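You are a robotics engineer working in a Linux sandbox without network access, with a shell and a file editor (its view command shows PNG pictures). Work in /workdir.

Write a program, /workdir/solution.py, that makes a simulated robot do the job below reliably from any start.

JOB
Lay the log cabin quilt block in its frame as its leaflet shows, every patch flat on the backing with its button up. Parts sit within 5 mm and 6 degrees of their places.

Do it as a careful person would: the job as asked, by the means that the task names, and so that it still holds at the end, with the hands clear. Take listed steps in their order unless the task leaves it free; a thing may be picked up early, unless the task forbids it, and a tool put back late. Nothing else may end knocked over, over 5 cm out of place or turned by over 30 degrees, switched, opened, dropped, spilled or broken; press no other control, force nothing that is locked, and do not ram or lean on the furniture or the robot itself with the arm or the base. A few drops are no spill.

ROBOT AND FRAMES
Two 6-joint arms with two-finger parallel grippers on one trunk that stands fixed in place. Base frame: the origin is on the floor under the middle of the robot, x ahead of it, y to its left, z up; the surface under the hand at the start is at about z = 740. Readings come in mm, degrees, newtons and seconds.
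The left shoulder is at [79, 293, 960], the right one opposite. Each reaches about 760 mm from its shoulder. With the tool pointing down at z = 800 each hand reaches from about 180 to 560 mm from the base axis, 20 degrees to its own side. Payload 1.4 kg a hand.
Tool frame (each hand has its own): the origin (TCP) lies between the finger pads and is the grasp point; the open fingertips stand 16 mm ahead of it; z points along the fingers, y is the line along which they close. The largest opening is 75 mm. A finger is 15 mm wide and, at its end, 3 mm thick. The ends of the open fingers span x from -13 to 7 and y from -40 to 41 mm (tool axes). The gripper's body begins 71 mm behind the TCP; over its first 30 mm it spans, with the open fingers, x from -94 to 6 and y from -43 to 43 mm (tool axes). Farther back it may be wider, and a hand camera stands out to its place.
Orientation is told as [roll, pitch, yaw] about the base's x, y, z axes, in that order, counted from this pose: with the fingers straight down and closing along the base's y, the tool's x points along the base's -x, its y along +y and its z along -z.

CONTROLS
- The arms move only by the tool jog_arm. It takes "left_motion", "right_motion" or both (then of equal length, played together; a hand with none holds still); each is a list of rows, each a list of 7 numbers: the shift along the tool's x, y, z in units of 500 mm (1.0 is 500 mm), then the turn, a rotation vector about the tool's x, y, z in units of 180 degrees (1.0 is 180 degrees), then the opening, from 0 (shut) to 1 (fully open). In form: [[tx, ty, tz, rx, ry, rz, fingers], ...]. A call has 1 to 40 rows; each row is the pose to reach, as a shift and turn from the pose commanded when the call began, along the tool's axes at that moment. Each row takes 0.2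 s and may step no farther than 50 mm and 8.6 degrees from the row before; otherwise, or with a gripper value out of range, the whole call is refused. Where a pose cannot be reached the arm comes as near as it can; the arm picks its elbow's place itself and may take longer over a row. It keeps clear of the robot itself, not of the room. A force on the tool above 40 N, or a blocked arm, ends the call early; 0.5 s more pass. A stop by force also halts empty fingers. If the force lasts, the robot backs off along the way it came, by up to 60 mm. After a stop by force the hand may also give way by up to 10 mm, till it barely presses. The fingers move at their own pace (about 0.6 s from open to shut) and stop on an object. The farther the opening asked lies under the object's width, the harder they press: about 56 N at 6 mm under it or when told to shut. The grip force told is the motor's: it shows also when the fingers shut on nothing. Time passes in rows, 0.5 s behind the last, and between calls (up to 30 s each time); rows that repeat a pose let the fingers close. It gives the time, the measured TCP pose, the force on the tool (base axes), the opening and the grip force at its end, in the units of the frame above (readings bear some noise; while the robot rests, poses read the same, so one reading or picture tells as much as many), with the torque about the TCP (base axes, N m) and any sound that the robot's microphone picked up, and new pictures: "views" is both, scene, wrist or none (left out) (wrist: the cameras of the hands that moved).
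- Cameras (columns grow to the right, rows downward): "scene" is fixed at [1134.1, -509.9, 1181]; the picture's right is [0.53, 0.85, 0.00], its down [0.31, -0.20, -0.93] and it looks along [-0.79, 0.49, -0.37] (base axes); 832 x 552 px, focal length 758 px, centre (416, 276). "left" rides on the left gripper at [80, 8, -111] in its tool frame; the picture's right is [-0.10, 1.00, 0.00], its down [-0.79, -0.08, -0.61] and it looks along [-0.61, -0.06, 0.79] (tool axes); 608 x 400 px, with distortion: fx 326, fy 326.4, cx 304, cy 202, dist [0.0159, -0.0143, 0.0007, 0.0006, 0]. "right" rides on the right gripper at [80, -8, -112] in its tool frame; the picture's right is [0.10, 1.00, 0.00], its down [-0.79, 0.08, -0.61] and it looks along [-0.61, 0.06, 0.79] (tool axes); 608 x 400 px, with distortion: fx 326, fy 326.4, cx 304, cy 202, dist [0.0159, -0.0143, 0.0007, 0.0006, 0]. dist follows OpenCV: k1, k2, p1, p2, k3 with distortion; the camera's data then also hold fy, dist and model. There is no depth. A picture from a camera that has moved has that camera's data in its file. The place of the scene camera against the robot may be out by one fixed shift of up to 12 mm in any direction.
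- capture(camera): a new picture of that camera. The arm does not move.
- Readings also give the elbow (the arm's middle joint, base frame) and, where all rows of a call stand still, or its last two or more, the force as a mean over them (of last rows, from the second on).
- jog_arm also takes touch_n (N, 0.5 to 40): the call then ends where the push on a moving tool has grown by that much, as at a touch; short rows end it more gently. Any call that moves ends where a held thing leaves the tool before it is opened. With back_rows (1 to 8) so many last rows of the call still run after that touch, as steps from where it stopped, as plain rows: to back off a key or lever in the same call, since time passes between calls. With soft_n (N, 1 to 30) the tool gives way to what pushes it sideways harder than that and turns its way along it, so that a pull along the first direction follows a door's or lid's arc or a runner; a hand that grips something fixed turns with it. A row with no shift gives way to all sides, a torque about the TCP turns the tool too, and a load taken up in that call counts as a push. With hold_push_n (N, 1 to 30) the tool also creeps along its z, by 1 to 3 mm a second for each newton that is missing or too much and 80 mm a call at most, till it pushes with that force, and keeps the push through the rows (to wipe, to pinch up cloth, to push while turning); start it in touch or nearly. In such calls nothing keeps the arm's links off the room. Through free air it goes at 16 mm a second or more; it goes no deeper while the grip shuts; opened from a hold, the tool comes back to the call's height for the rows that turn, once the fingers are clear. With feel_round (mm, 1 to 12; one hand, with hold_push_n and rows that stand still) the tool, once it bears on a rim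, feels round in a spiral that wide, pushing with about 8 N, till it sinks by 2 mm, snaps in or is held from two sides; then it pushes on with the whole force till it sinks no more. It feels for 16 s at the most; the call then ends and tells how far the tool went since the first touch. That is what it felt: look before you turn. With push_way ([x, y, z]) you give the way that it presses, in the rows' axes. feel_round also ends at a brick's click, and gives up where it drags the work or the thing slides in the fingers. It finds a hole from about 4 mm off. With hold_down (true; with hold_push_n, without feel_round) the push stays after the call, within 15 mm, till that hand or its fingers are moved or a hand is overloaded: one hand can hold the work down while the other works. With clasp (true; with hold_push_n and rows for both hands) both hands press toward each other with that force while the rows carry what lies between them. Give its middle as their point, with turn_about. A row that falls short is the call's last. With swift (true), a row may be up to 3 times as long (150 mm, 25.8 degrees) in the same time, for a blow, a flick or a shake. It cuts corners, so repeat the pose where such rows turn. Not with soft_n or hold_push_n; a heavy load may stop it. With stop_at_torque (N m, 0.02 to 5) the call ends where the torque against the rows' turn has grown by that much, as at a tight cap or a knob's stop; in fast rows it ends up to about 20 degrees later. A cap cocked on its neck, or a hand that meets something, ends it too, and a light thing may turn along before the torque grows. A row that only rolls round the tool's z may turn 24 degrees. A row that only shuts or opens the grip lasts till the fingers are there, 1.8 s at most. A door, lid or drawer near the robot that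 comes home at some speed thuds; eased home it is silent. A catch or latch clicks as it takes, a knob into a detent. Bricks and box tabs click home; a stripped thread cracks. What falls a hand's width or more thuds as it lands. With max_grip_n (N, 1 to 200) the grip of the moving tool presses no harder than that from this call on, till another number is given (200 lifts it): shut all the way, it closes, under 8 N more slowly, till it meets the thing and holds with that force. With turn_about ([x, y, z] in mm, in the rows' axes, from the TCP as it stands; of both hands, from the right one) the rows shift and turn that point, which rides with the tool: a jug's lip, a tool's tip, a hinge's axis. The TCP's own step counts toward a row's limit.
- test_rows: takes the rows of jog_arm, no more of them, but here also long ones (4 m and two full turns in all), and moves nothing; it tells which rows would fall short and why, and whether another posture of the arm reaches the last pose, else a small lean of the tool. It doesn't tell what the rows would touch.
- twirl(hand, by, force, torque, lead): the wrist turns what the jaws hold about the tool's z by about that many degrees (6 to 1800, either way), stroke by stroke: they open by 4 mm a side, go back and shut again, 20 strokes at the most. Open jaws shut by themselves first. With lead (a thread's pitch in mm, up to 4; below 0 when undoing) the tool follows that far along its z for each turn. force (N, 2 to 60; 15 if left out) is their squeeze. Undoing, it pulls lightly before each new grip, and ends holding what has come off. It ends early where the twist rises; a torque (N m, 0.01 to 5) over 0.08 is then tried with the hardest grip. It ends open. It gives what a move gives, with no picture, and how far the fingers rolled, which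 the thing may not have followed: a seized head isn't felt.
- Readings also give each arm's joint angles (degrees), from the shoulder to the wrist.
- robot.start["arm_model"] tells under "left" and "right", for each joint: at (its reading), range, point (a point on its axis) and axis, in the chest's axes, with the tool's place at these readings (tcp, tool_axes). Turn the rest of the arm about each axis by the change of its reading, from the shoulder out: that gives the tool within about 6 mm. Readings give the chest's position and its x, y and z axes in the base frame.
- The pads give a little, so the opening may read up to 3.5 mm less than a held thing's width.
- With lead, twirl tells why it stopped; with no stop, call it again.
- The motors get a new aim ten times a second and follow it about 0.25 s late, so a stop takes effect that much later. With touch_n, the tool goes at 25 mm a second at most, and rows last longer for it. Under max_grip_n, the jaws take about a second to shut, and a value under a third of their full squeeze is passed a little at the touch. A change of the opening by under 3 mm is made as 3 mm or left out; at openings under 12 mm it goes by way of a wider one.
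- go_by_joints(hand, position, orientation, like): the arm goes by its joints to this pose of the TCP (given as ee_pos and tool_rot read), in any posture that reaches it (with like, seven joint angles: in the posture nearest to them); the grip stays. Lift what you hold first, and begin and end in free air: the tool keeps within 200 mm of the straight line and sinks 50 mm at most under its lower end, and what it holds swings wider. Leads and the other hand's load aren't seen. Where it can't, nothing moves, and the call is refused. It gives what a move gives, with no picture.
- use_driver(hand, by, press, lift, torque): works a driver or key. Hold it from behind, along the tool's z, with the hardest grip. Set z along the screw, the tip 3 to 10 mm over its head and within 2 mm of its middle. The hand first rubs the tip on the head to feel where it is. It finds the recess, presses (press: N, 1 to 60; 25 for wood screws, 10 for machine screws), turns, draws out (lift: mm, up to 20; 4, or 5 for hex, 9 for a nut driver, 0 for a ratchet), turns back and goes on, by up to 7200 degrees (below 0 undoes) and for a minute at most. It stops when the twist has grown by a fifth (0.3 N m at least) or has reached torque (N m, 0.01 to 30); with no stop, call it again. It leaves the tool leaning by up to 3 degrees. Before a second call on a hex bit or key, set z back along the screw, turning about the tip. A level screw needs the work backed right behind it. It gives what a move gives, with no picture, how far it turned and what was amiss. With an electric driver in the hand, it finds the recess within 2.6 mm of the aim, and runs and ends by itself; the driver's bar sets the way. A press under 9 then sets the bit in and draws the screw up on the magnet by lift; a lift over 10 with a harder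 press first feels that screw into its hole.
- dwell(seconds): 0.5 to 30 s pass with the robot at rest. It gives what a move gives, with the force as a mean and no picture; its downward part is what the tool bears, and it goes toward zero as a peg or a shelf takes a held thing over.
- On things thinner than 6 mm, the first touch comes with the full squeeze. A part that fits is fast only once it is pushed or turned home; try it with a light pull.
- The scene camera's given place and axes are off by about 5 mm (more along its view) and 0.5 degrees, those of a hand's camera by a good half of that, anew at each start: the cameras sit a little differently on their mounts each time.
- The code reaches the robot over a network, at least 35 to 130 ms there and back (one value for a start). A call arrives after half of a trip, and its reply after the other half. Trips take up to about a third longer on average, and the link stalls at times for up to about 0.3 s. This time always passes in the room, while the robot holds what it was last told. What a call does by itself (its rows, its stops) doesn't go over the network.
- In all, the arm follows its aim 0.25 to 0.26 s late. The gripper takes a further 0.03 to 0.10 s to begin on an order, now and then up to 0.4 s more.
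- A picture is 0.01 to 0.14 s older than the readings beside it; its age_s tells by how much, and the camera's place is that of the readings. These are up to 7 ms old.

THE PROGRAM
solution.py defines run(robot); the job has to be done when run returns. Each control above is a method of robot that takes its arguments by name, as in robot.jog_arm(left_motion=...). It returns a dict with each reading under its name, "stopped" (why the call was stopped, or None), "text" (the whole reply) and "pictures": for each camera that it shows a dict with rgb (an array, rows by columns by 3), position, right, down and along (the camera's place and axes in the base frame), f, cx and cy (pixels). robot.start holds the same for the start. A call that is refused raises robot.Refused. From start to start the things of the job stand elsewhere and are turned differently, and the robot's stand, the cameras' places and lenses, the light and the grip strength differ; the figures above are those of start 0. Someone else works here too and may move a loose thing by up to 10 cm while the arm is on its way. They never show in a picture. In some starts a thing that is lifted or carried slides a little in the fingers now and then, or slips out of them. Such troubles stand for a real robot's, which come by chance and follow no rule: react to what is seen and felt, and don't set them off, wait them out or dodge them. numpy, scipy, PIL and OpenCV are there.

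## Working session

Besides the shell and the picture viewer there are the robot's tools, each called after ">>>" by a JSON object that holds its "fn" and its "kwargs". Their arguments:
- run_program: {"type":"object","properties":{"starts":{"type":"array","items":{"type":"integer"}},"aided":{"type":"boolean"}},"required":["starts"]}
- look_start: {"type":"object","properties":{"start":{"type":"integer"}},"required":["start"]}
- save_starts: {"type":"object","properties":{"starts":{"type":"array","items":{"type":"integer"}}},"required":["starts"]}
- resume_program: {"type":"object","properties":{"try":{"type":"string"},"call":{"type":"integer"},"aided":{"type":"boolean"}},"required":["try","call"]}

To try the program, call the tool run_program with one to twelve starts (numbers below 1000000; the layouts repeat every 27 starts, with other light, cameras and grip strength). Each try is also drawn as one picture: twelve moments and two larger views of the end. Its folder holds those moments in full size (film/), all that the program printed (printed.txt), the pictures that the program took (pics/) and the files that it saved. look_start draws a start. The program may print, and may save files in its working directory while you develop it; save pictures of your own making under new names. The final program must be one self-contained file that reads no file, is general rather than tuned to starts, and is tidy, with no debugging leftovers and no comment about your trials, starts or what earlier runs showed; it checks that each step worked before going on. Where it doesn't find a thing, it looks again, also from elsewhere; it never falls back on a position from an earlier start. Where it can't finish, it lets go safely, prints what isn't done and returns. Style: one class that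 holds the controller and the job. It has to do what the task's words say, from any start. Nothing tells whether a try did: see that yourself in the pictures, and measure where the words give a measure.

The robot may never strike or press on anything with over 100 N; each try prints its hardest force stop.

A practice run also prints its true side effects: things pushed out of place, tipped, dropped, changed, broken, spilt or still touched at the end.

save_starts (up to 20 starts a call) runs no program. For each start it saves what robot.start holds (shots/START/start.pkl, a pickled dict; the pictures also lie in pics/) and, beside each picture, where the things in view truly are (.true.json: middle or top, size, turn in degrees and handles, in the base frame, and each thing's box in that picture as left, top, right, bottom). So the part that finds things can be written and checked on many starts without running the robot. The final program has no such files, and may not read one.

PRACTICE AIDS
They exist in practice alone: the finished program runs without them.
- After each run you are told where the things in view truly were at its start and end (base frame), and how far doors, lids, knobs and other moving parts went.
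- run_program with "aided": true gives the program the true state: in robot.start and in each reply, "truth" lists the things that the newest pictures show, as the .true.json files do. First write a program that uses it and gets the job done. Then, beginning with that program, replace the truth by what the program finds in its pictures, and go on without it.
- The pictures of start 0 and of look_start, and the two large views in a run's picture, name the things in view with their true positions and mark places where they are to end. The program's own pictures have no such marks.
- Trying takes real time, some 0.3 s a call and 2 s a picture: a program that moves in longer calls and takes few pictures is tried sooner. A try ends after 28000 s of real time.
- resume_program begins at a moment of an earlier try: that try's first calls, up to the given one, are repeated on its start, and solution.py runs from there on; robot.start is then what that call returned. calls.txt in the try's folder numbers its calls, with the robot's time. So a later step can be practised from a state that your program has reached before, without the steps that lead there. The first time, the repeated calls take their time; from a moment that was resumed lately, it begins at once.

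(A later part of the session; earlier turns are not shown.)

```bash
cd /workdir && wc dev/part*.py && cat dev/part1.py
```

```text
  642  4585 36663 dev/part1.py
  384  2728 22488 dev/part2.py
  444  2713 23069 dev/part3.py
 1470 10026 82220 total
"""Lay the log cabin quilt block in its frame.

The hand cameras find each patch by its print and the frame by its rim. The frame is drawn within reach, and the
patches are carried by their buttons and laid in the leaflet's order, each one checked before the next.

Poses are 4 x 4 matrices in mm. A patch's origin is the middle of its top face, with x along its length. The frame's
origin is the middle of its backing.
"""
import base64
from contextlib import suppress
from functools import partial
from heapq import heappop, heappush
from types import SimpleNamespace as Record

import cv2
import numpy as np
from numpy.linalg import inv, norm
from scipy.spatial.transform import Rotation

# The block in the leaflet's order: name, length, column, row and turn of each patch.
BLOCK = [("red", 30, 0, 0, 0), ("yellow", 30, 0, 1, 0), ("white", 60, 1, 0.5, 90), ("teal", 60, 0.5, -1, 0),
         ("blue", 90, -1, 0, 90), ("pink", 90, 0, 2, 0), ("cream", 120, 2, 0.5, 90), ("green", 120, 0.5, -2, 0),
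         ("purple", 150, -2, 0, 90)]
TABLE, TABLE_EDGE = 740.0, 150.0
PITCH, WIDTH, THICK = 30.0, 29.5, 13.0
# The button's radius at several heights.
BUTTON = [(0, 7.3), (2.3, 7.3), (4.5, 7.3), (6.8, 7.3), (9, 7.3), (11, 6.5), (12.5, 5)]
BACKING, RIM_TOP, RIM_IN, RIM_OUT = 8.2, 9.7, 75.5, 89.5
WOOD, LINEN = np.array([1.0, 0.73, 0.47]) * 0.7, np.array([1.0, 0.95, 0.8])
LEAFLET_HALF, LEAFLET_DEPTH, LEAFLET_HEIGHT, LEAFLET_SLOPE = 212.0, 193.0, 265.0, 60.0

# Outline of the two shut fingers as a hand camera sees it, in tool axes.
FINGERS = np.array([
    [(-42.7, -2.1, -29.8), (-4.7, 0.0, 11.1), (8.5, -1.4, 16.3), (6.3, -8.3, -11.9), (6.2, -24.2, -49.3),
     (6.3, -24.3, -59.9)],
    [(-43.6, 0.7, -28.3), (-6.6, -1.6, 14.6), (7.3, -0.4, 18.8), (7.4, 5.6, -12.7), (8.5, 21.6, -52.9),
     (9.0, 19.9, -59.2)]])
# The least doubt that one picture leaves about a pose, in mm and degrees.
BLUR, SQUARE_BLUR = np.array([0.15, 0.15, 0.5, 0.3, 0.3, 0.1]), np.array([0.3, 0.3, 2.5, 2.0, 2.0, 0.8])
# How far a fit may stray from its guess, for a thing that lies flat and for one that may lie askew.
FLAT, ASKEW = (8, 8, 0.2, 0.1, 0.1, 8), (8, 8, 12, 20, 20, 8)
LENS_GAIN, LENS_SHIFT = 1.01, (-0.5, 1.8)
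# Balls that enclose the hand: middle in tool axes, and radius.
HAND_BALLS = np.array([(0, 0, 0, 18), (-12, 18, -30, 24), (-12, -18, -30, 24), (-15, 44, -62, 26), (-15, -44, -62, 26),
                       (-70, 38, -74, 32), (-70, -38, -74, 32), (-44, 0, -135, 42), (-44, 0, -190, 50),
                       (-44, 0, -240, 45), (35, 0, -125, 22), (88, 0, -120, 22)], float)
# The plate that carries the arms: its front, its middle below the shoulders and half its height; the shoulders' radius.
PLATE_FRONT, PLATE_DROP, PLATE_HALF, SHOULDER = 108.0, 127.0, 30.0, 60.0
UPPER_ARM, FOREARM, WRIST_LINK, WRIST = 264.0, 252.2, 73.8, (-44.0, 0.0, -166.6)
PIVOT = (-35.0, 0.0, -230.0)
FULL_OPENING, BUTTON_OPENING = 75.0, 24.0
HOVER, PRESS, CARRYING_HEIGHT = 54.0, 5.0, TABLE + 84
# How far a hand that comes down stays outside and above its command.
TRAIL_OUT, TRAIL_UP = 1.0, 3.0
MAP_CORNER, MAP_CELL, MAP_SHAPE = np.array([100.0, -600.0]), 4.0, (300, 200)


def planar(x=0.0, y=0.0, z=0.0, yaw=0.0):
    """The level pose at this place, turned by yaw degrees."""
    cos, sin = np.cos(np.radians(yaw)), np.sin(np.radians(yaw))
    return np.array([[cos, -sin, 0, x], [sin, cos, 0, y], [0, 0, 1, z], [0, 0, 0, 1.0]])


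def rigid(rotation, place):
    """The poses with these rotation matrices and places."""
    pose = np.zeros(np.broadcast_shapes(np.shape(rotation)[:-2], np.shape(place)[:-1]) + (4, 4))
    pose[..., :3, :3], pose[..., :3, 3], pose[..., 3, 3] = rotation, place, 1
    return pose


def twist(step):
    """The pose for a shift in mm followed by a rotation vector in degrees."""
    return rigid(Rotation.from_rotvec(step[3:], degrees=True).as_matrix(), step[:3])


def untwist(pose):
    return np.r_[pose[:3, 3], Rotation.from_matrix(pose[:3, :3]).as_rotvec(degrees=True)]


def carry(pose, points):
    return np.asarray(points) @ pose[:3, :3].T + pose[:3, 3]


def heading(pose):
    return np.degrees(np.arctan2(pose[1, 0], pose[0, 0]))


def wrap(angle, period=360.0):
    return (angle + period / 2) % period - period / 2


def level(pose, z):
    return planar(pose[0, 3], pose[1, 3], z, heading(pose))


def raised(pose, height):
    return planar(z=height) @ pose


def over(poses, height):
    """The tool poses this high above these; higher up they also draw back along their lean and away from the trunk."""
    away = np.multiply.outer(np.maximum(225 - poses[..., 0, 3], 0), (1, 0, 0)) - poses[..., :3, 2] * (30, 30, 0)
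    return rigid(poses[..., :3, :3], poses[..., :3, 3] + away * max(height - 18, 0) / (HOVER - 18) + (0, 0, height))


def tool_poses(places, yaws, tilts):
    """Tool poses whose fingers point down, lean away from their camera by tilt and are turned by yaw."""
    yaws, tilts = np.broadcast_arrays(yaws, tilts)
    angles = np.column_stack([0 * yaws.ravel(), -tilts.ravel(), yaws.ravel()])
    turns = Rotation.from_euler("xyz", angles, degrees=True).as_matrix().reshape(yaws.shape + (3, 3))
    return rigid(turns * (-1, 1, -1), places)


def gap(pose, other):
    """How far two poses are apart, in mm and in degrees."""
    step = untwist(inv(pose) @ other)
    return norm(step[:3]), norm(step[3:])


def corners(half_x, half_y, z=0.0):
    return np.array([(half_x, half_y, z), (-half_x, half_y, z), (-half_x, -half_y, z), (half_x, -half_y, z)])


def lattice(half_x, half_y, step=1.0):
    """Points that cover a rectangle about the origin like the pixels of a picture."""
    x, y = np.meshgrid(np.arange(step / 2 - half_x, half_x, step), np.arange(step / 2 - half_y, half_y, step))
    return np.dstack([x, y, 0 * x])


def blur(image, sigma, seen=None):
    """A Gaussian blur, over the seen pixels alone where they are given."""
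    if seen is None:
        return cv2.GaussianBlur(image, (0, 0), sigma)
    return blur(image * seen[..., None], sigma) / (blur(seen, sigma)[..., None] + 1e-4)


def contrast(image, seen, sigma, wide=4):
    """The pattern of a picture, freed from its lighting."""
    mean = blur(image, wide, seen)
    return (blur(image, sigma, seen) - mean) / (mean.mean(2, keepdims=True) + 0.1) * seen[..., None]


def chroma(rgb):
    logs = np.log(np.maximum(rgb, 0) + 0.05)
    return logs - logs.mean(-1, keepdims=True)


def decode(text):
    data = np.frombuffer(base64.b64decode(text), np.uint8)
    return cv2.imdecode(data, cv2.IMREAD_COLOR)[..., ::-1].astype(np.float32)


class QuiltLayer:
    """The controller of the two arms and the job that they do."""

    def __init__(self, robot):
        self.robot = robot
        self.hands = [self.make_hand(name, side) for name, side in (("right", -1), ("left", 1))]
        prints, ends = decode(PRINTS) / 136, np.cumsum([entry[1] for entry in BLOCK])
        self.patches = [
            Record(name=name, length=length, half=(length - PITCH + WIDTH) / 2, half_width=WIDTH / 2,
                   print=prints[:, end - length:end], cell=planar(column * PITCH, row * PITCH, THICK, turn),
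                   period=90 if length == PITCH else 180, blur=SQUARE_BLUR if length == PITCH else BLUR,
                   pose=None, seen=None, in_frame=None)
            for (name, length, column, row, turn), end in zip(BLOCK, ends)]
        self.frame = Record(name="frame", half=RIM_OUT, half_width=RIM_OUT, period=90, blur=BLUR, pose=None, seen=None)
        self.leaflet_face = decode(LEAFLET).mean(2)
        self.leaflet = None
        self.lost = None
        self.daring, self.failures, self.chance = 0.0, 0, np.random.default_rng(0)
        self.bare = np.zeros(MAP_SHAPE, np.uint8)

    def make_hand(self, name, side):
        start = self.robot.start
        hand = Record(name=name, side=side, base=np.array(start["chest position"]) + (60, 300 * side, 0),
                      error=np.zeros(3), doubt=np.diag([5.0, 2.5, 2.5]) ** 2, white=np.ones(3), load=None,
                      grip=None, origin=None, looked=None, parked=False, refused=[])
        self.read(hand, start)
        hand.command, hand.asked = hand.reading, hand.opening
        hand.mount = inv(hand.reading) @ self.camera_pose(start["pictures"][name])
        return hand

    @staticmethod
    def read(hand, reply):
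        turn = Rotation.from_euler("xyz", reply[hand.name + "_tool_rot"], degrees=True).as_matrix()
        hand.reading = rigid(turn * (-1, 1, -1), reply[hand.name + "_ee_pos"])
        hand.opening = reply[hand.name + "_opening"]

    # ---- Cameras

    @staticmethod
    def camera_pose(picture):
        axes = np.column_stack([picture["right"], picture["down"], picture["along"]])
        return rigid(Rotation.from_matrix(axes).as_matrix(), picture["position"])

    @staticmethod
    def arm_axes(hand, pose):
        """The level axes along and across the plane in which the arm stands for this tool pose."""
        wrist = carry(pose, WRIST) - hand.base
        return planar(yaw=np.degrees(np.arctan2(wrist[1], wrist[0])))[:3, :2]

    def error_steps(self, hand, pose):
        """The shift and turn of the tool, in base axes, for a unit of each part of the hand's error.

        The error holds the wrist's height and its two leans. Place and heading are taken as read.
        """
        axes, steps = self.arm_axes(hand, pose), np.zeros((6, 3))
        steps[2] = 1, *np.radians(np.cross(pose[:3, :3] @ PIVOT, axes.T))[:, 2]
        steps[3:, 1:] = axes
        return steps

    def corrected(self, hand, pose, sign=1):
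        """The true tool pose for a reading, or with sign -1 the reading for a true pose."""
        return planar(*pose[:3, 3]) @ twist(self.error_steps(hand, pose) @ hand.error * sign) @ rigid(pose[:3, :3], 0 * pose[:3, 3])

    def true_pose(self, hand):
        return self.corrected(hand, hand.reading)

    def make_view(self, picture, hand=None):
        focal = np.array([picture["f"], picture.get("fy", picture["f"])], float)
        view = Record(hand=hand, raw=picture["rgb"], focal=focal, centre=np.array([picture["cx"], picture["cy"]], float),
                      dist=picture.get("dist", np.zeros(5)), camera=self.camera_pose(picture))
        if hand:
            view.focal, view.centre = view.focal * LENS_GAIN, view.centre + LENS_SHIFT
            view.reading, view.opening = hand.reading, hand.opening
        return self.develop(view)

    def develop(self, view):
        """Place the view's camera, blank the gripper and scale the colours so that the table is white."""
        hand, rgb = view.hand, blur(view.raw.astype(np.float32), 0.7)
        view.free, view.ground = np.ones(rgb.shape[:2], np.uint8), None
        if hand:
            view.camera = self.corrected(hand, view.reading) @ hand.mount
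            for outline in self.project(view, self.finger_outline(view.opening), hand.mount):
                closed = np.vstack([outline, (outline[-1, 0], len(rgb)), (outline[0, 0], len(rgb))])
                cv2.fillPoly(view.free, [np.int32(closed)], 0)
            view.free[303:, 85:525] = 0
            view.free = cv2.erode(view.free, np.ones((7, 7), np.uint8))
            rgb /= hand.white
        view.rgb = rgb / (np.median(rgb[::4, ::4, 1][view.free[::4, ::4] > 0]) + 1)
        return view

    @staticmethod
    def finger_outline(opening):
        return FINGERS + np.array([-0.5, 0.5])[:, None, None] * (0, opening, 0)

    @staticmethod
    def project(view, points, camera=None):
        local = carry(inv(view.camera if camera is None else camera), points)
        depth = np.maximum(local[..., 2], 1)
        x, y = local[..., 0] / depth, local[..., 1] / depth
        k1, k2, p1, p2 = view.dist[:4]
        square = np.minimum(x * x + y * y, 2)
        gain = 1 + square * (k1 + k2 * square) + 2 * np.clip(p1 * y + p2 * x, -0.1, 0.1)
        return np.stack([x * gain + p2 * square, y * gain + p1 * square], -1) * view.focal + view.centre

    @staticmethod
    def lookup(image, pixels):
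        return cv2.remap(image, np.clip(pixels, -9, 9999).astype(np.float32), None, cv2.INTER_LINEAR)

    def sample(self, view, points, free=None):
        """The colours at a grid of points, and which of the points the view shows."""
        pixels = self.project(view, points)
        seen = self.lookup((view.free if free is None else free) * np.uint8(255), pixels) > 250
        return self.lookup(view.rgb, pixels), seen.astype(np.float32)

    def without(self, view, hidden, margin=2.0):
        """The view's free pixels less the outlines of these (patch, pose) pairs."""
        free = view.free.copy()
        for patch, pose in hidden:
            half_x, half_y = patch.half + margin, WIDTH / 2 + margin
            box = carry(pose, np.vstack([corners(half_x, half_y), corners(half_x, half_y, -THICK)]))
            if carry(inv(view.camera), box)[:, 2].min() > 20:
                cv2.fillConvexPoly(free, cv2.convexHull(np.int32(self.project(view, box))), 0)
        return free

    def edge_offsets(self, field, pixels, normals, radius):
        """How far along each normal the field falls most steeply, and how steeply."""
        steps = np.arange(-radius - 1, radius + 1.01, 0.25)
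        profile = self.lookup(field, pixels[:, None] + steps[:, None] * normals[:, None])
        fall = -cv2.GaussianBlur(np.gradient(profile, 0.25, axis=1), (9, 1), 2)[:, 3:-3]
        best = fall.argmax(1)
        return steps[3:-3][best], fall.max(1) * (best > 0) * (best < fall.shape[1] - 1)

    def calibrate(self, hand, views):
        """Find the camera's colour cast from the table, and its true place on the gripper from the fingers."""
        ground = carry(planar(420, -70, TABLE), lattice(220, 220, 8))
        colours = [self.lookup(view.raw, self.project(view, ground))[self.sample(view, ground)[1] > 0] for view in views]
        white = np.median(np.vstack(colours), 0)
        hand.white = np.float32(white / white[1])
        fields = [-np.log(blur(view.raw.max(2).astype(np.float32), 0.8) + 10) for view in views]
        share, nudges = np.linspace(0.12, 0.88, 8)[:, None], [twist(step) for step in np.eye(6) * 0.01]
        spread, change = np.array([2, 2, 3, 0.25, 0.25, 0.25]), np.zeros(6)
        for radius in (22, 14, 8, 5, 3, 3, 3):
            mount, rows, misses = hand.mount @ twist(change), [], []
            for view, field in zip(views, fields):
                outline = self.finger_outline(view.opening)
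                points = (outline[:, :-1, None] * (1 - share) + outline[:, 1:, None] * share).reshape(-1, 3)
                along = np.diff(self.project(view, outline, mount), axis=1) * np.array([-1, 1])[:, None, None]
                normals = np.repeat((along[..., ::-1] * (1, -1) / norm(along, axis=2, keepdims=True)), 8, 1)
                normals, pixels = normals.reshape(-1, 2), self.project(view, points, mount)
< truncated lines 307-411 >
...np.einsum("ni,nij->nj", normals, flow)
        weights = used / np.hypot(1.5, misses * 2 / coarseness)
        return np.hstack([shifts, np.radians(np.cross(points, shifts))]) * weights[:, None], misses * weights

    def vagueness(self, view, item):
        """The least doubt about an item's pose, a column for each cause; that of its distance lies along the sight."""
        eye = carry(inv(item.pose), view.camera[:3, 3])
        vague = np.diag(item.thing.blur) * max(1, norm(eye) / (300 if item.thing is self.frame else 170)) ** 2
        vague[:3, 2] = vague[2, 2] * eye / norm(eye)
        return vague

    def fit(self, view, items, schedule):
        """Adjust the items' poses together with the hand's height and lean; gives the latter's change and doubt."""
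        hand, size = view.hand, 3 + 6 * len(items)
        tool = view.camera @ inv(hand.mount)
        steps, change = self.error_steps(hand, tool), np.zeros(3)
        trial = Record(**vars(view))
        for coarseness in schedule:
            matrix, vector = np.zeros((size, size)), np.zeros(size)
            matrix[:3, :3] = inv(hand.doubt)
            vector[:3] = -matrix[:3, :3] @ change
            for index, item in enumerate(items):
                evidence = self.rim_evidence if item.thing is self.frame else self.print_evidence
                slopes, misses = evidence(trial, item, coarseness)
                vague = self.vagueness(view, item)
                damping = inv(np.eye(6) + slopes.T @ slopes @ vague @ vague.T)
                own, link = slice(3 + 6 * index, 9 + 6 * index), np.zeros((6, size))
                link[:, own] = np.eye(6)
                if item.thing is not hand.load:
                    swing = np.radians(np.cross(steps[3:].T, item.pose[:3, 3] - tool[:3, 3])).T
                    link[:3, :3] = -item.pose[:3, :3].T @ (steps[:3] + swing)
                    link[3:, :3] = -item.pose[:3, :3].T @ steps[3:]
                matrix += link.T @ damping @ slopes.T @ slopes @ link
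                vector += link.T @ damping @ slopes.T @ misses
                matrix[own, own] += np.diag(item.spread ** -2)
                vector[own] -= untwist(inv(item.prior) @ item.pose) / item.spread ** 2
            step = np.linalg.solve(matrix, vector)
            change += step[:3]
            trial.camera = planar(*tool[:3, 3]) @ twist(steps @ change) @ planar(*-tool[:3, 3]) @ view.camera
            for item, move in zip(items, step[3:].reshape(-1, 6)):
                item.pose = item.pose @ twist(move)
        for item in items:
            item.in_camera = inv(trial.camera) @ item.pose
        return change, inv(matrix)[:3, :3]

    @staticmethod
    def make_item(thing, pose, free, alone=True, spread=FLAT):
        return Record(thing=thing, pose=pose, prior=pose, free=free, alone=alone, spread=np.array(spread, float),
                      score=0.0, share=0.0)

    @staticmethod
    def best_of(items):
        return max(filter(None, items), key=lambda item: item.score * item.share ** 0.3, default=None)

    # ---- Finding things

    def match_patch(self, view, patch, guess, free, reach, steps, alone=True):
        """The score and pose of the patch's best match within reach mm and so many steps of turn from the guess."""
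        model, area, _ = self.appearance(patch, carry(inv(guess), view.camera[:3, 3]), alone)
        turns = np.arange(-steps, steps + 1) * 250 / patch.length
        return self.match(view, guess, free, model, area, partial(self.pattern, patch), reach, turns)

    def match_block(self, view, free, reach):
        """The score and pose at which the colours of the frame and of the patches in it match the view best."""
        def colours(image, seen, sigma):
            return chroma(blur(image, 2 * sigma, seen)) * seen[..., None]

        guess, half = raised(self.frame.pose, THICK), 104
        eye, points = carry(inv(guess), view.camera[:3, 3]), lattice(half, half)[..., :2]
        top, inside, outside = (abs(points + (points - eye[:2]) * depth / eye[2]).max(2)
                                for depth in (THICK - RIM_TOP, THICK, THICK + BACKING))
        model = np.ones((2 * half, 2 * half, 3), np.float32)
        model[np.minimum(top, outside) < RIM_OUT] = WOOD
        model[np.maximum(top, inside) < RIM_IN] = LINEN
        for patch in self.in_frame():
            outline = np.int32(self.footprint(patch, patch.in_frame) + half)
            cv2.fillConvexPoly(model, outline, patch.print.mean((0, 1)).tolist())
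        area = np.float32(np.minimum(top, outside) < RIM_OUT + 8)
        score, pose = self.match(view, guess, free, model, area, colours, reach, np.arange(-3, 4) * reach / 15)
        return score, raised(pose, -THICK)

    def match(self, view, guess, free, model, area, describe, reach, turns):
        """Slide and turn a drawing over the view, comparing what describe makes of both; gives score and pose."""
        wanted = describe(model, area, 1.3)
        power = (wanted ** 2).sum(2)
        best = (0.0, guess)
        half_x, half_y = area.shape[1] / 2 + reach, area.shape[0] / 2 + reach
        pad = int(half_x * np.sin(np.radians(turns[-1])) + 1)
        image, seen = self.sample(view, carry(guess, lattice(half_x + pad, half_y + pad)), free)
        if seen.sum() < 0.25 * area.sum():
            return best
        found = np.dstack([describe(image, seen, 1.0), seen])
        detour = 0.03 * (lattice(reach + 0.5, reach + 0.5) ** 2).sum(2) / reach ** 2
        for turn in turns:
            rotation = cv2.getRotationMatrix2D((half_x + pad - 0.5, half_y + pad - 0.5), turn, 1)
            turned = cv2.warpAffine(found, rotation - [[0, 0, pad]] * 2, (int(2 * half_x), int(2 * half_y)))
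            pattern, shown = np.ascontiguousarray(turned[..., :3]), np.ascontiguousarray(turned[..., 3])
            agree, energy, visible = (cv2.matchTemplate(*pair, cv2.TM_CCORR) for pair in (
                (pattern, wanted), ((pattern ** 2).sum(2), area), (shown, power)))
            scores = agree / np.sqrt(abs(energy * visible) + 1) * np.clip(visible / power.sum(), 0, 1) ** 0.1
            scores = scores * (visible > 0.2 * power.sum()) - detour
            scores = cv2.resize(scores, None, fx=3, fy=3, interpolation=cv2.INTER_CUBIC)
            y, x = (np.array(np.unravel_index(scores.argmax(), scores.shape)) - 1) / 3 - reach
            if scores.max() > best[0]:
                best = (scores.max(), guess @ planar(yaw=turn) @ planar(x, y))
        return best

    def overhead(self, view, z):
        """The ground about the camera's aim seen from above at 3 mm a pixel: place, colour, pattern and cover."""
        aim = view.camera[:3, 3] + view.camera[:3, 2] * 170
        half = 3 * int(np.clip(1.3 * (view.camera[2, 3] - z), 210, 360) / 3)
        points = carry(planar(aim[0], aim[1], z), lattice(half, half))
        image, seen = self.sample(view, points)
        energy = (contrast(image, seen, 0.8, 2) ** 2).mean(2)
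        image, energy, seen = (cv2.resize(layer, None, fx=1 / 3, fy=1 / 3, interpolation=cv2.INTER_AREA)
                               for layer in (image, energy, seen))
        return Record(points=points[1::3, 1::3], image=image, energy=energy, seen=np.float32(seen > 0.99))

    @staticmethod
    def box_peaks(ground, likeness, shape, turns, count):
        """The best poses for a shape, which gives the inside and the surroundings for points in its own axes."""
        scores = []
        for turn in turns:
            kernels = shape(carry(planar(yaw=-turn), lattice(145.5, 145.5, 3)))
            x, y, width, height = cv2.boundingRect(np.uint8(kernels[1]))
            (like, shown), (near, around) = (
                [cv2.filter2D(layer, -1, np.float32(kernel[y:y + height, x:x + width] / kernel.sum()),
                              borderType=cv2.BORDER_CONSTANT) for layer in (likeness * ground.seen, ground.seen)]
                for kernel in kernels)
            scores.append((like / (shown + 0.15) - near / (around + 0.15)) * (shown > 0.25))
        best, which, peaks = np.max(scores, 0), np.argmax(scores, 0), []
        least = max(0.12, 0.5 * best.max())
        for _ in range(count):
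            row, column = np.unravel_index(best.argmax(), best.shape)
            if best[row, column] > least:
                peaks.append(planar(*ground.points[row, column], turns[which[row, column]]))
            cv2.circle(best, (int(column), int(row)), 12, 0, -1)
        return peaks

    def patch_guesses(self, ground, patch):
        """Places where there is patterned cloth of the patch's colour."""
        def shape(points):
            outside = np.maximum(abs(points[..., 0]) - patch.half, abs(points[..., 1]) - WIDTH / 2)
            return outside < 0, (outside > 6) & (outside < 14)

        shades = chroma(blur(patch.print[2:-2, 2:-2], 4)).reshape(-1, 3)
        colour = shades.mean(0)
        scatter = 1.5 * np.cov(shades.T) + np.eye(3) * (0.07 + 0.2 * norm(colour)) ** 2
        off = chroma(blur(ground.image, 1.3, ground.seen)) - colour
        tint = np.exp(-(off @ inv(scatter) * off).sum(2) / 2)
        pattern = np.clip(np.sqrt(blur(ground.energy, 0.6)) / 0.035 - 0.35 + 2.5 * norm(colour), 0, 1)
        turns = np.arange(0, patch.period, max(12, 1350 // patch.length))
        peaks = self.box_peaks(ground, np.float32(tint * pattern), shape, turns, 3)
        return [level(peak, TABLE + THICK) for peak in peaks]

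    def frame_guesses(self, ground):
        """Places where there is a square ring of wood."""
        def shape(points):
            off = abs(abs(points[..., :2]).max(2) - (RIM_IN + RIM_OUT) / 2)
            return off < 6, (off > 14) & (off < 20)

        tint = norm(chroma(ground.image) - chroma(WOOD / WOOD[0]), axis=2) / 0.25
        peaks = self.box_peaks(ground, np.float32(np.exp(-tint ** 2 / 2)), shape, np.arange(0, 90, 4), 2)
        return [level(peak, TABLE + BACKING) for peak in peaks]

    def confirm(self, view, item):
        """Fit one item by itself; gives it back if the picture bears it out."""
        change, _ = self.fit(view, [item], (4, 3, 2, 1.5, 1, 1) if item.thing is self.frame else (3, 2, 1, 1))
        item.prior, item.pose = level(item.pose, item.prior[2, 3]), view.camera @ item.in_camera
        plausible = change @ inv(view.hand.doubt + np.diag([4, 1, 1])) @ change < 16
        return item if item.score > 0.68 and item.share > 0.25 and plausible else None

    def search_patch(self, view, patch, free, guesses, reach=14, spread=FLAT):
        """The patch, if it lies near one of the guesses with its button in view; its print may face either way."""
        def alone(pose):
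            return self.floor_under(pose) == TABLE

        def best_match(poses, reach, steps):
            return max((self.match_patch(view, patch, pose @ planar(yaw=flip), free, reach, steps, alone(pose))
                        for pose in poses for flip in range(0, 360, patch.period)),
                       key=lambda match: match[0], default=(0, None))

        score, pose = best_match(guesses, reach, 6)
        if score < 0.35:
            return None
        item = self.make_item(patch, pose, free, alone(pose), spread)
        item.prior = self.laid_flat(pose)
        self.confirm(view, item)
        # A repeating print also fits a period off; with turn and scale known, outline and button decide.
        item.pose = best_match([item.pose], max(14, patch.length // 2), 0)[1]
        item.prior = level(item.pose, item.prior[2, 3])
        button_shows = self.sample(view, carry(item.pose, lattice(8, 8, 4)), free)[1].mean() > 0.7
        return item if button_shows and self.confirm(view, item) and item.share > 0.55 else None

    def search_askew(self, view, patch, free, guesses):
        """The patch, if it lies near one of the guesses but on top of something or leaning on it."""
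        def leaning(guess, height, roll, pitch):
            eye = carry(inv(guess), view.camera[:3, 3])
            return guess @ twist(np.r_[eye * height / eye[2], roll, pitch, 0])

        slope = np.degrees(np.arctan(1.3 * THICK / patch.length))
        leans = [(7, 24, 0), (7, 0, slope)] + [(THICK, 0, 2 * slope)] * (patch.length > PITCH)
        leans += [(height, -roll, -pitch) for height, roll, pitch in leans] + [(0, 0, 0), (THICK, 0, 0)]
        return self.best_of(self.search_patch(view, patch, free, [leaning(guess, *lean)], 16, ASKEW)
                            for guess in guesses for lean in leans)

    def leaflet_scores(self, view, spots, cell):
        """How well the leaflet's face, drawn in cells this large, matches at these places and angles of its middle."""
        face = cv2.resize(self.leaflet_face, (416 // cell, 304 // cell), interpolation=cv2.INTER_AREA)
        flat = lattice(*(np.array(face.shape[::-1]) / 2)) * (416 / face.shape[1], 304 / face.shape[0], 0)
        turns = Rotation.from_euler("xyz", spots[:, 3:], degrees=True).as_matrix()
        points = spots[:, None, :3] + flat.reshape(-1, 3) @ turns.transpose(0, 2, 1)
        soft = Record(**{**vars(view), "rgb": np.log(blur(view.rgb.mean(2), 0.3 * cell) + 0.1)})
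        grey, seen = (layer.reshape(-1, *face.shape) for layer in self.sample(soft, points))
        sums = 0
        for axis, both in ((1, seen[:, 1:] * seen[:, :-1]), (2, seen[:, :, 1:] * seen[:, :, :-1])):
            found, wanted = np.diff(grey, axis=axis) * both, np.diff(np.log(face), axis=axis - 1) * both
            sums = sums + np.sum([found * wanted, found ** 2, wanted ** 2], axis=(2, 3))
        return sums[0] / np.sqrt((sums[1] + 0.02) * (sums[2] + 0.02)) * seen.mean((1, 2)) ** 0.3

    def search_leaflet(self, view):
        """The score and pose of the leaflet's best match in this view; it may stand on other things."""
        middle = 152 * np.array([0, np.cos(np.radians(LEAFLET_SLOPE)), np.sin(np.radians(LEAFLET_SLOPE))])
        x, y, yaw = np.mgrid[200:1001:28, -550:651:28, 0:360:12].reshape(3, -1)
        upright = np.array([0, 0, TABLE + middle[2], LEAFLET_SLOPE, 0, 0])
        spots = upright + np.column_stack([x, y, 0 * x, 0 * x, 0 * x, yaw])
        to_camera = (view.camera[:2, 3] - spots[:, :2]) @ (1, 1j)
        spots = spots[(to_camera * np.exp(-1j * np.radians(yaw))).imag < 0]
        scores = np.concatenate([self.leaflet_scores(view, part, 32) for part in np.array_split(spots, 8)])
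        spots = spots[np.argsort(-scores)[:300]]
        for spread, cell, keep in ((12, 16, 100), (10, 16, 40), (8, 16, 20), *((size, 8, 15) for size in (8, 6, 4, 3, 2))):
            jitter = self.chance.normal(size=(8,) + spots.shape) * (1, 1, 0.8, 0.2, 0.2, 0.4) * spread
            spots = np.vstack([spots, *(spots + jitter)])
            spots[:, 2:5] = upright[2:5] + np.clip(spots[:, 2:5] - upright[2:5], (0, -5, -5), (30, 5, 5))
            scores = self.leaflet_scores(view, spots, cell)
            spots = spots[np.argsort(-scores)[:keep]]
        return scores.max(), planar(*spots[0, [0, 1, 2, 5]]) @ planar(*-middle)
```

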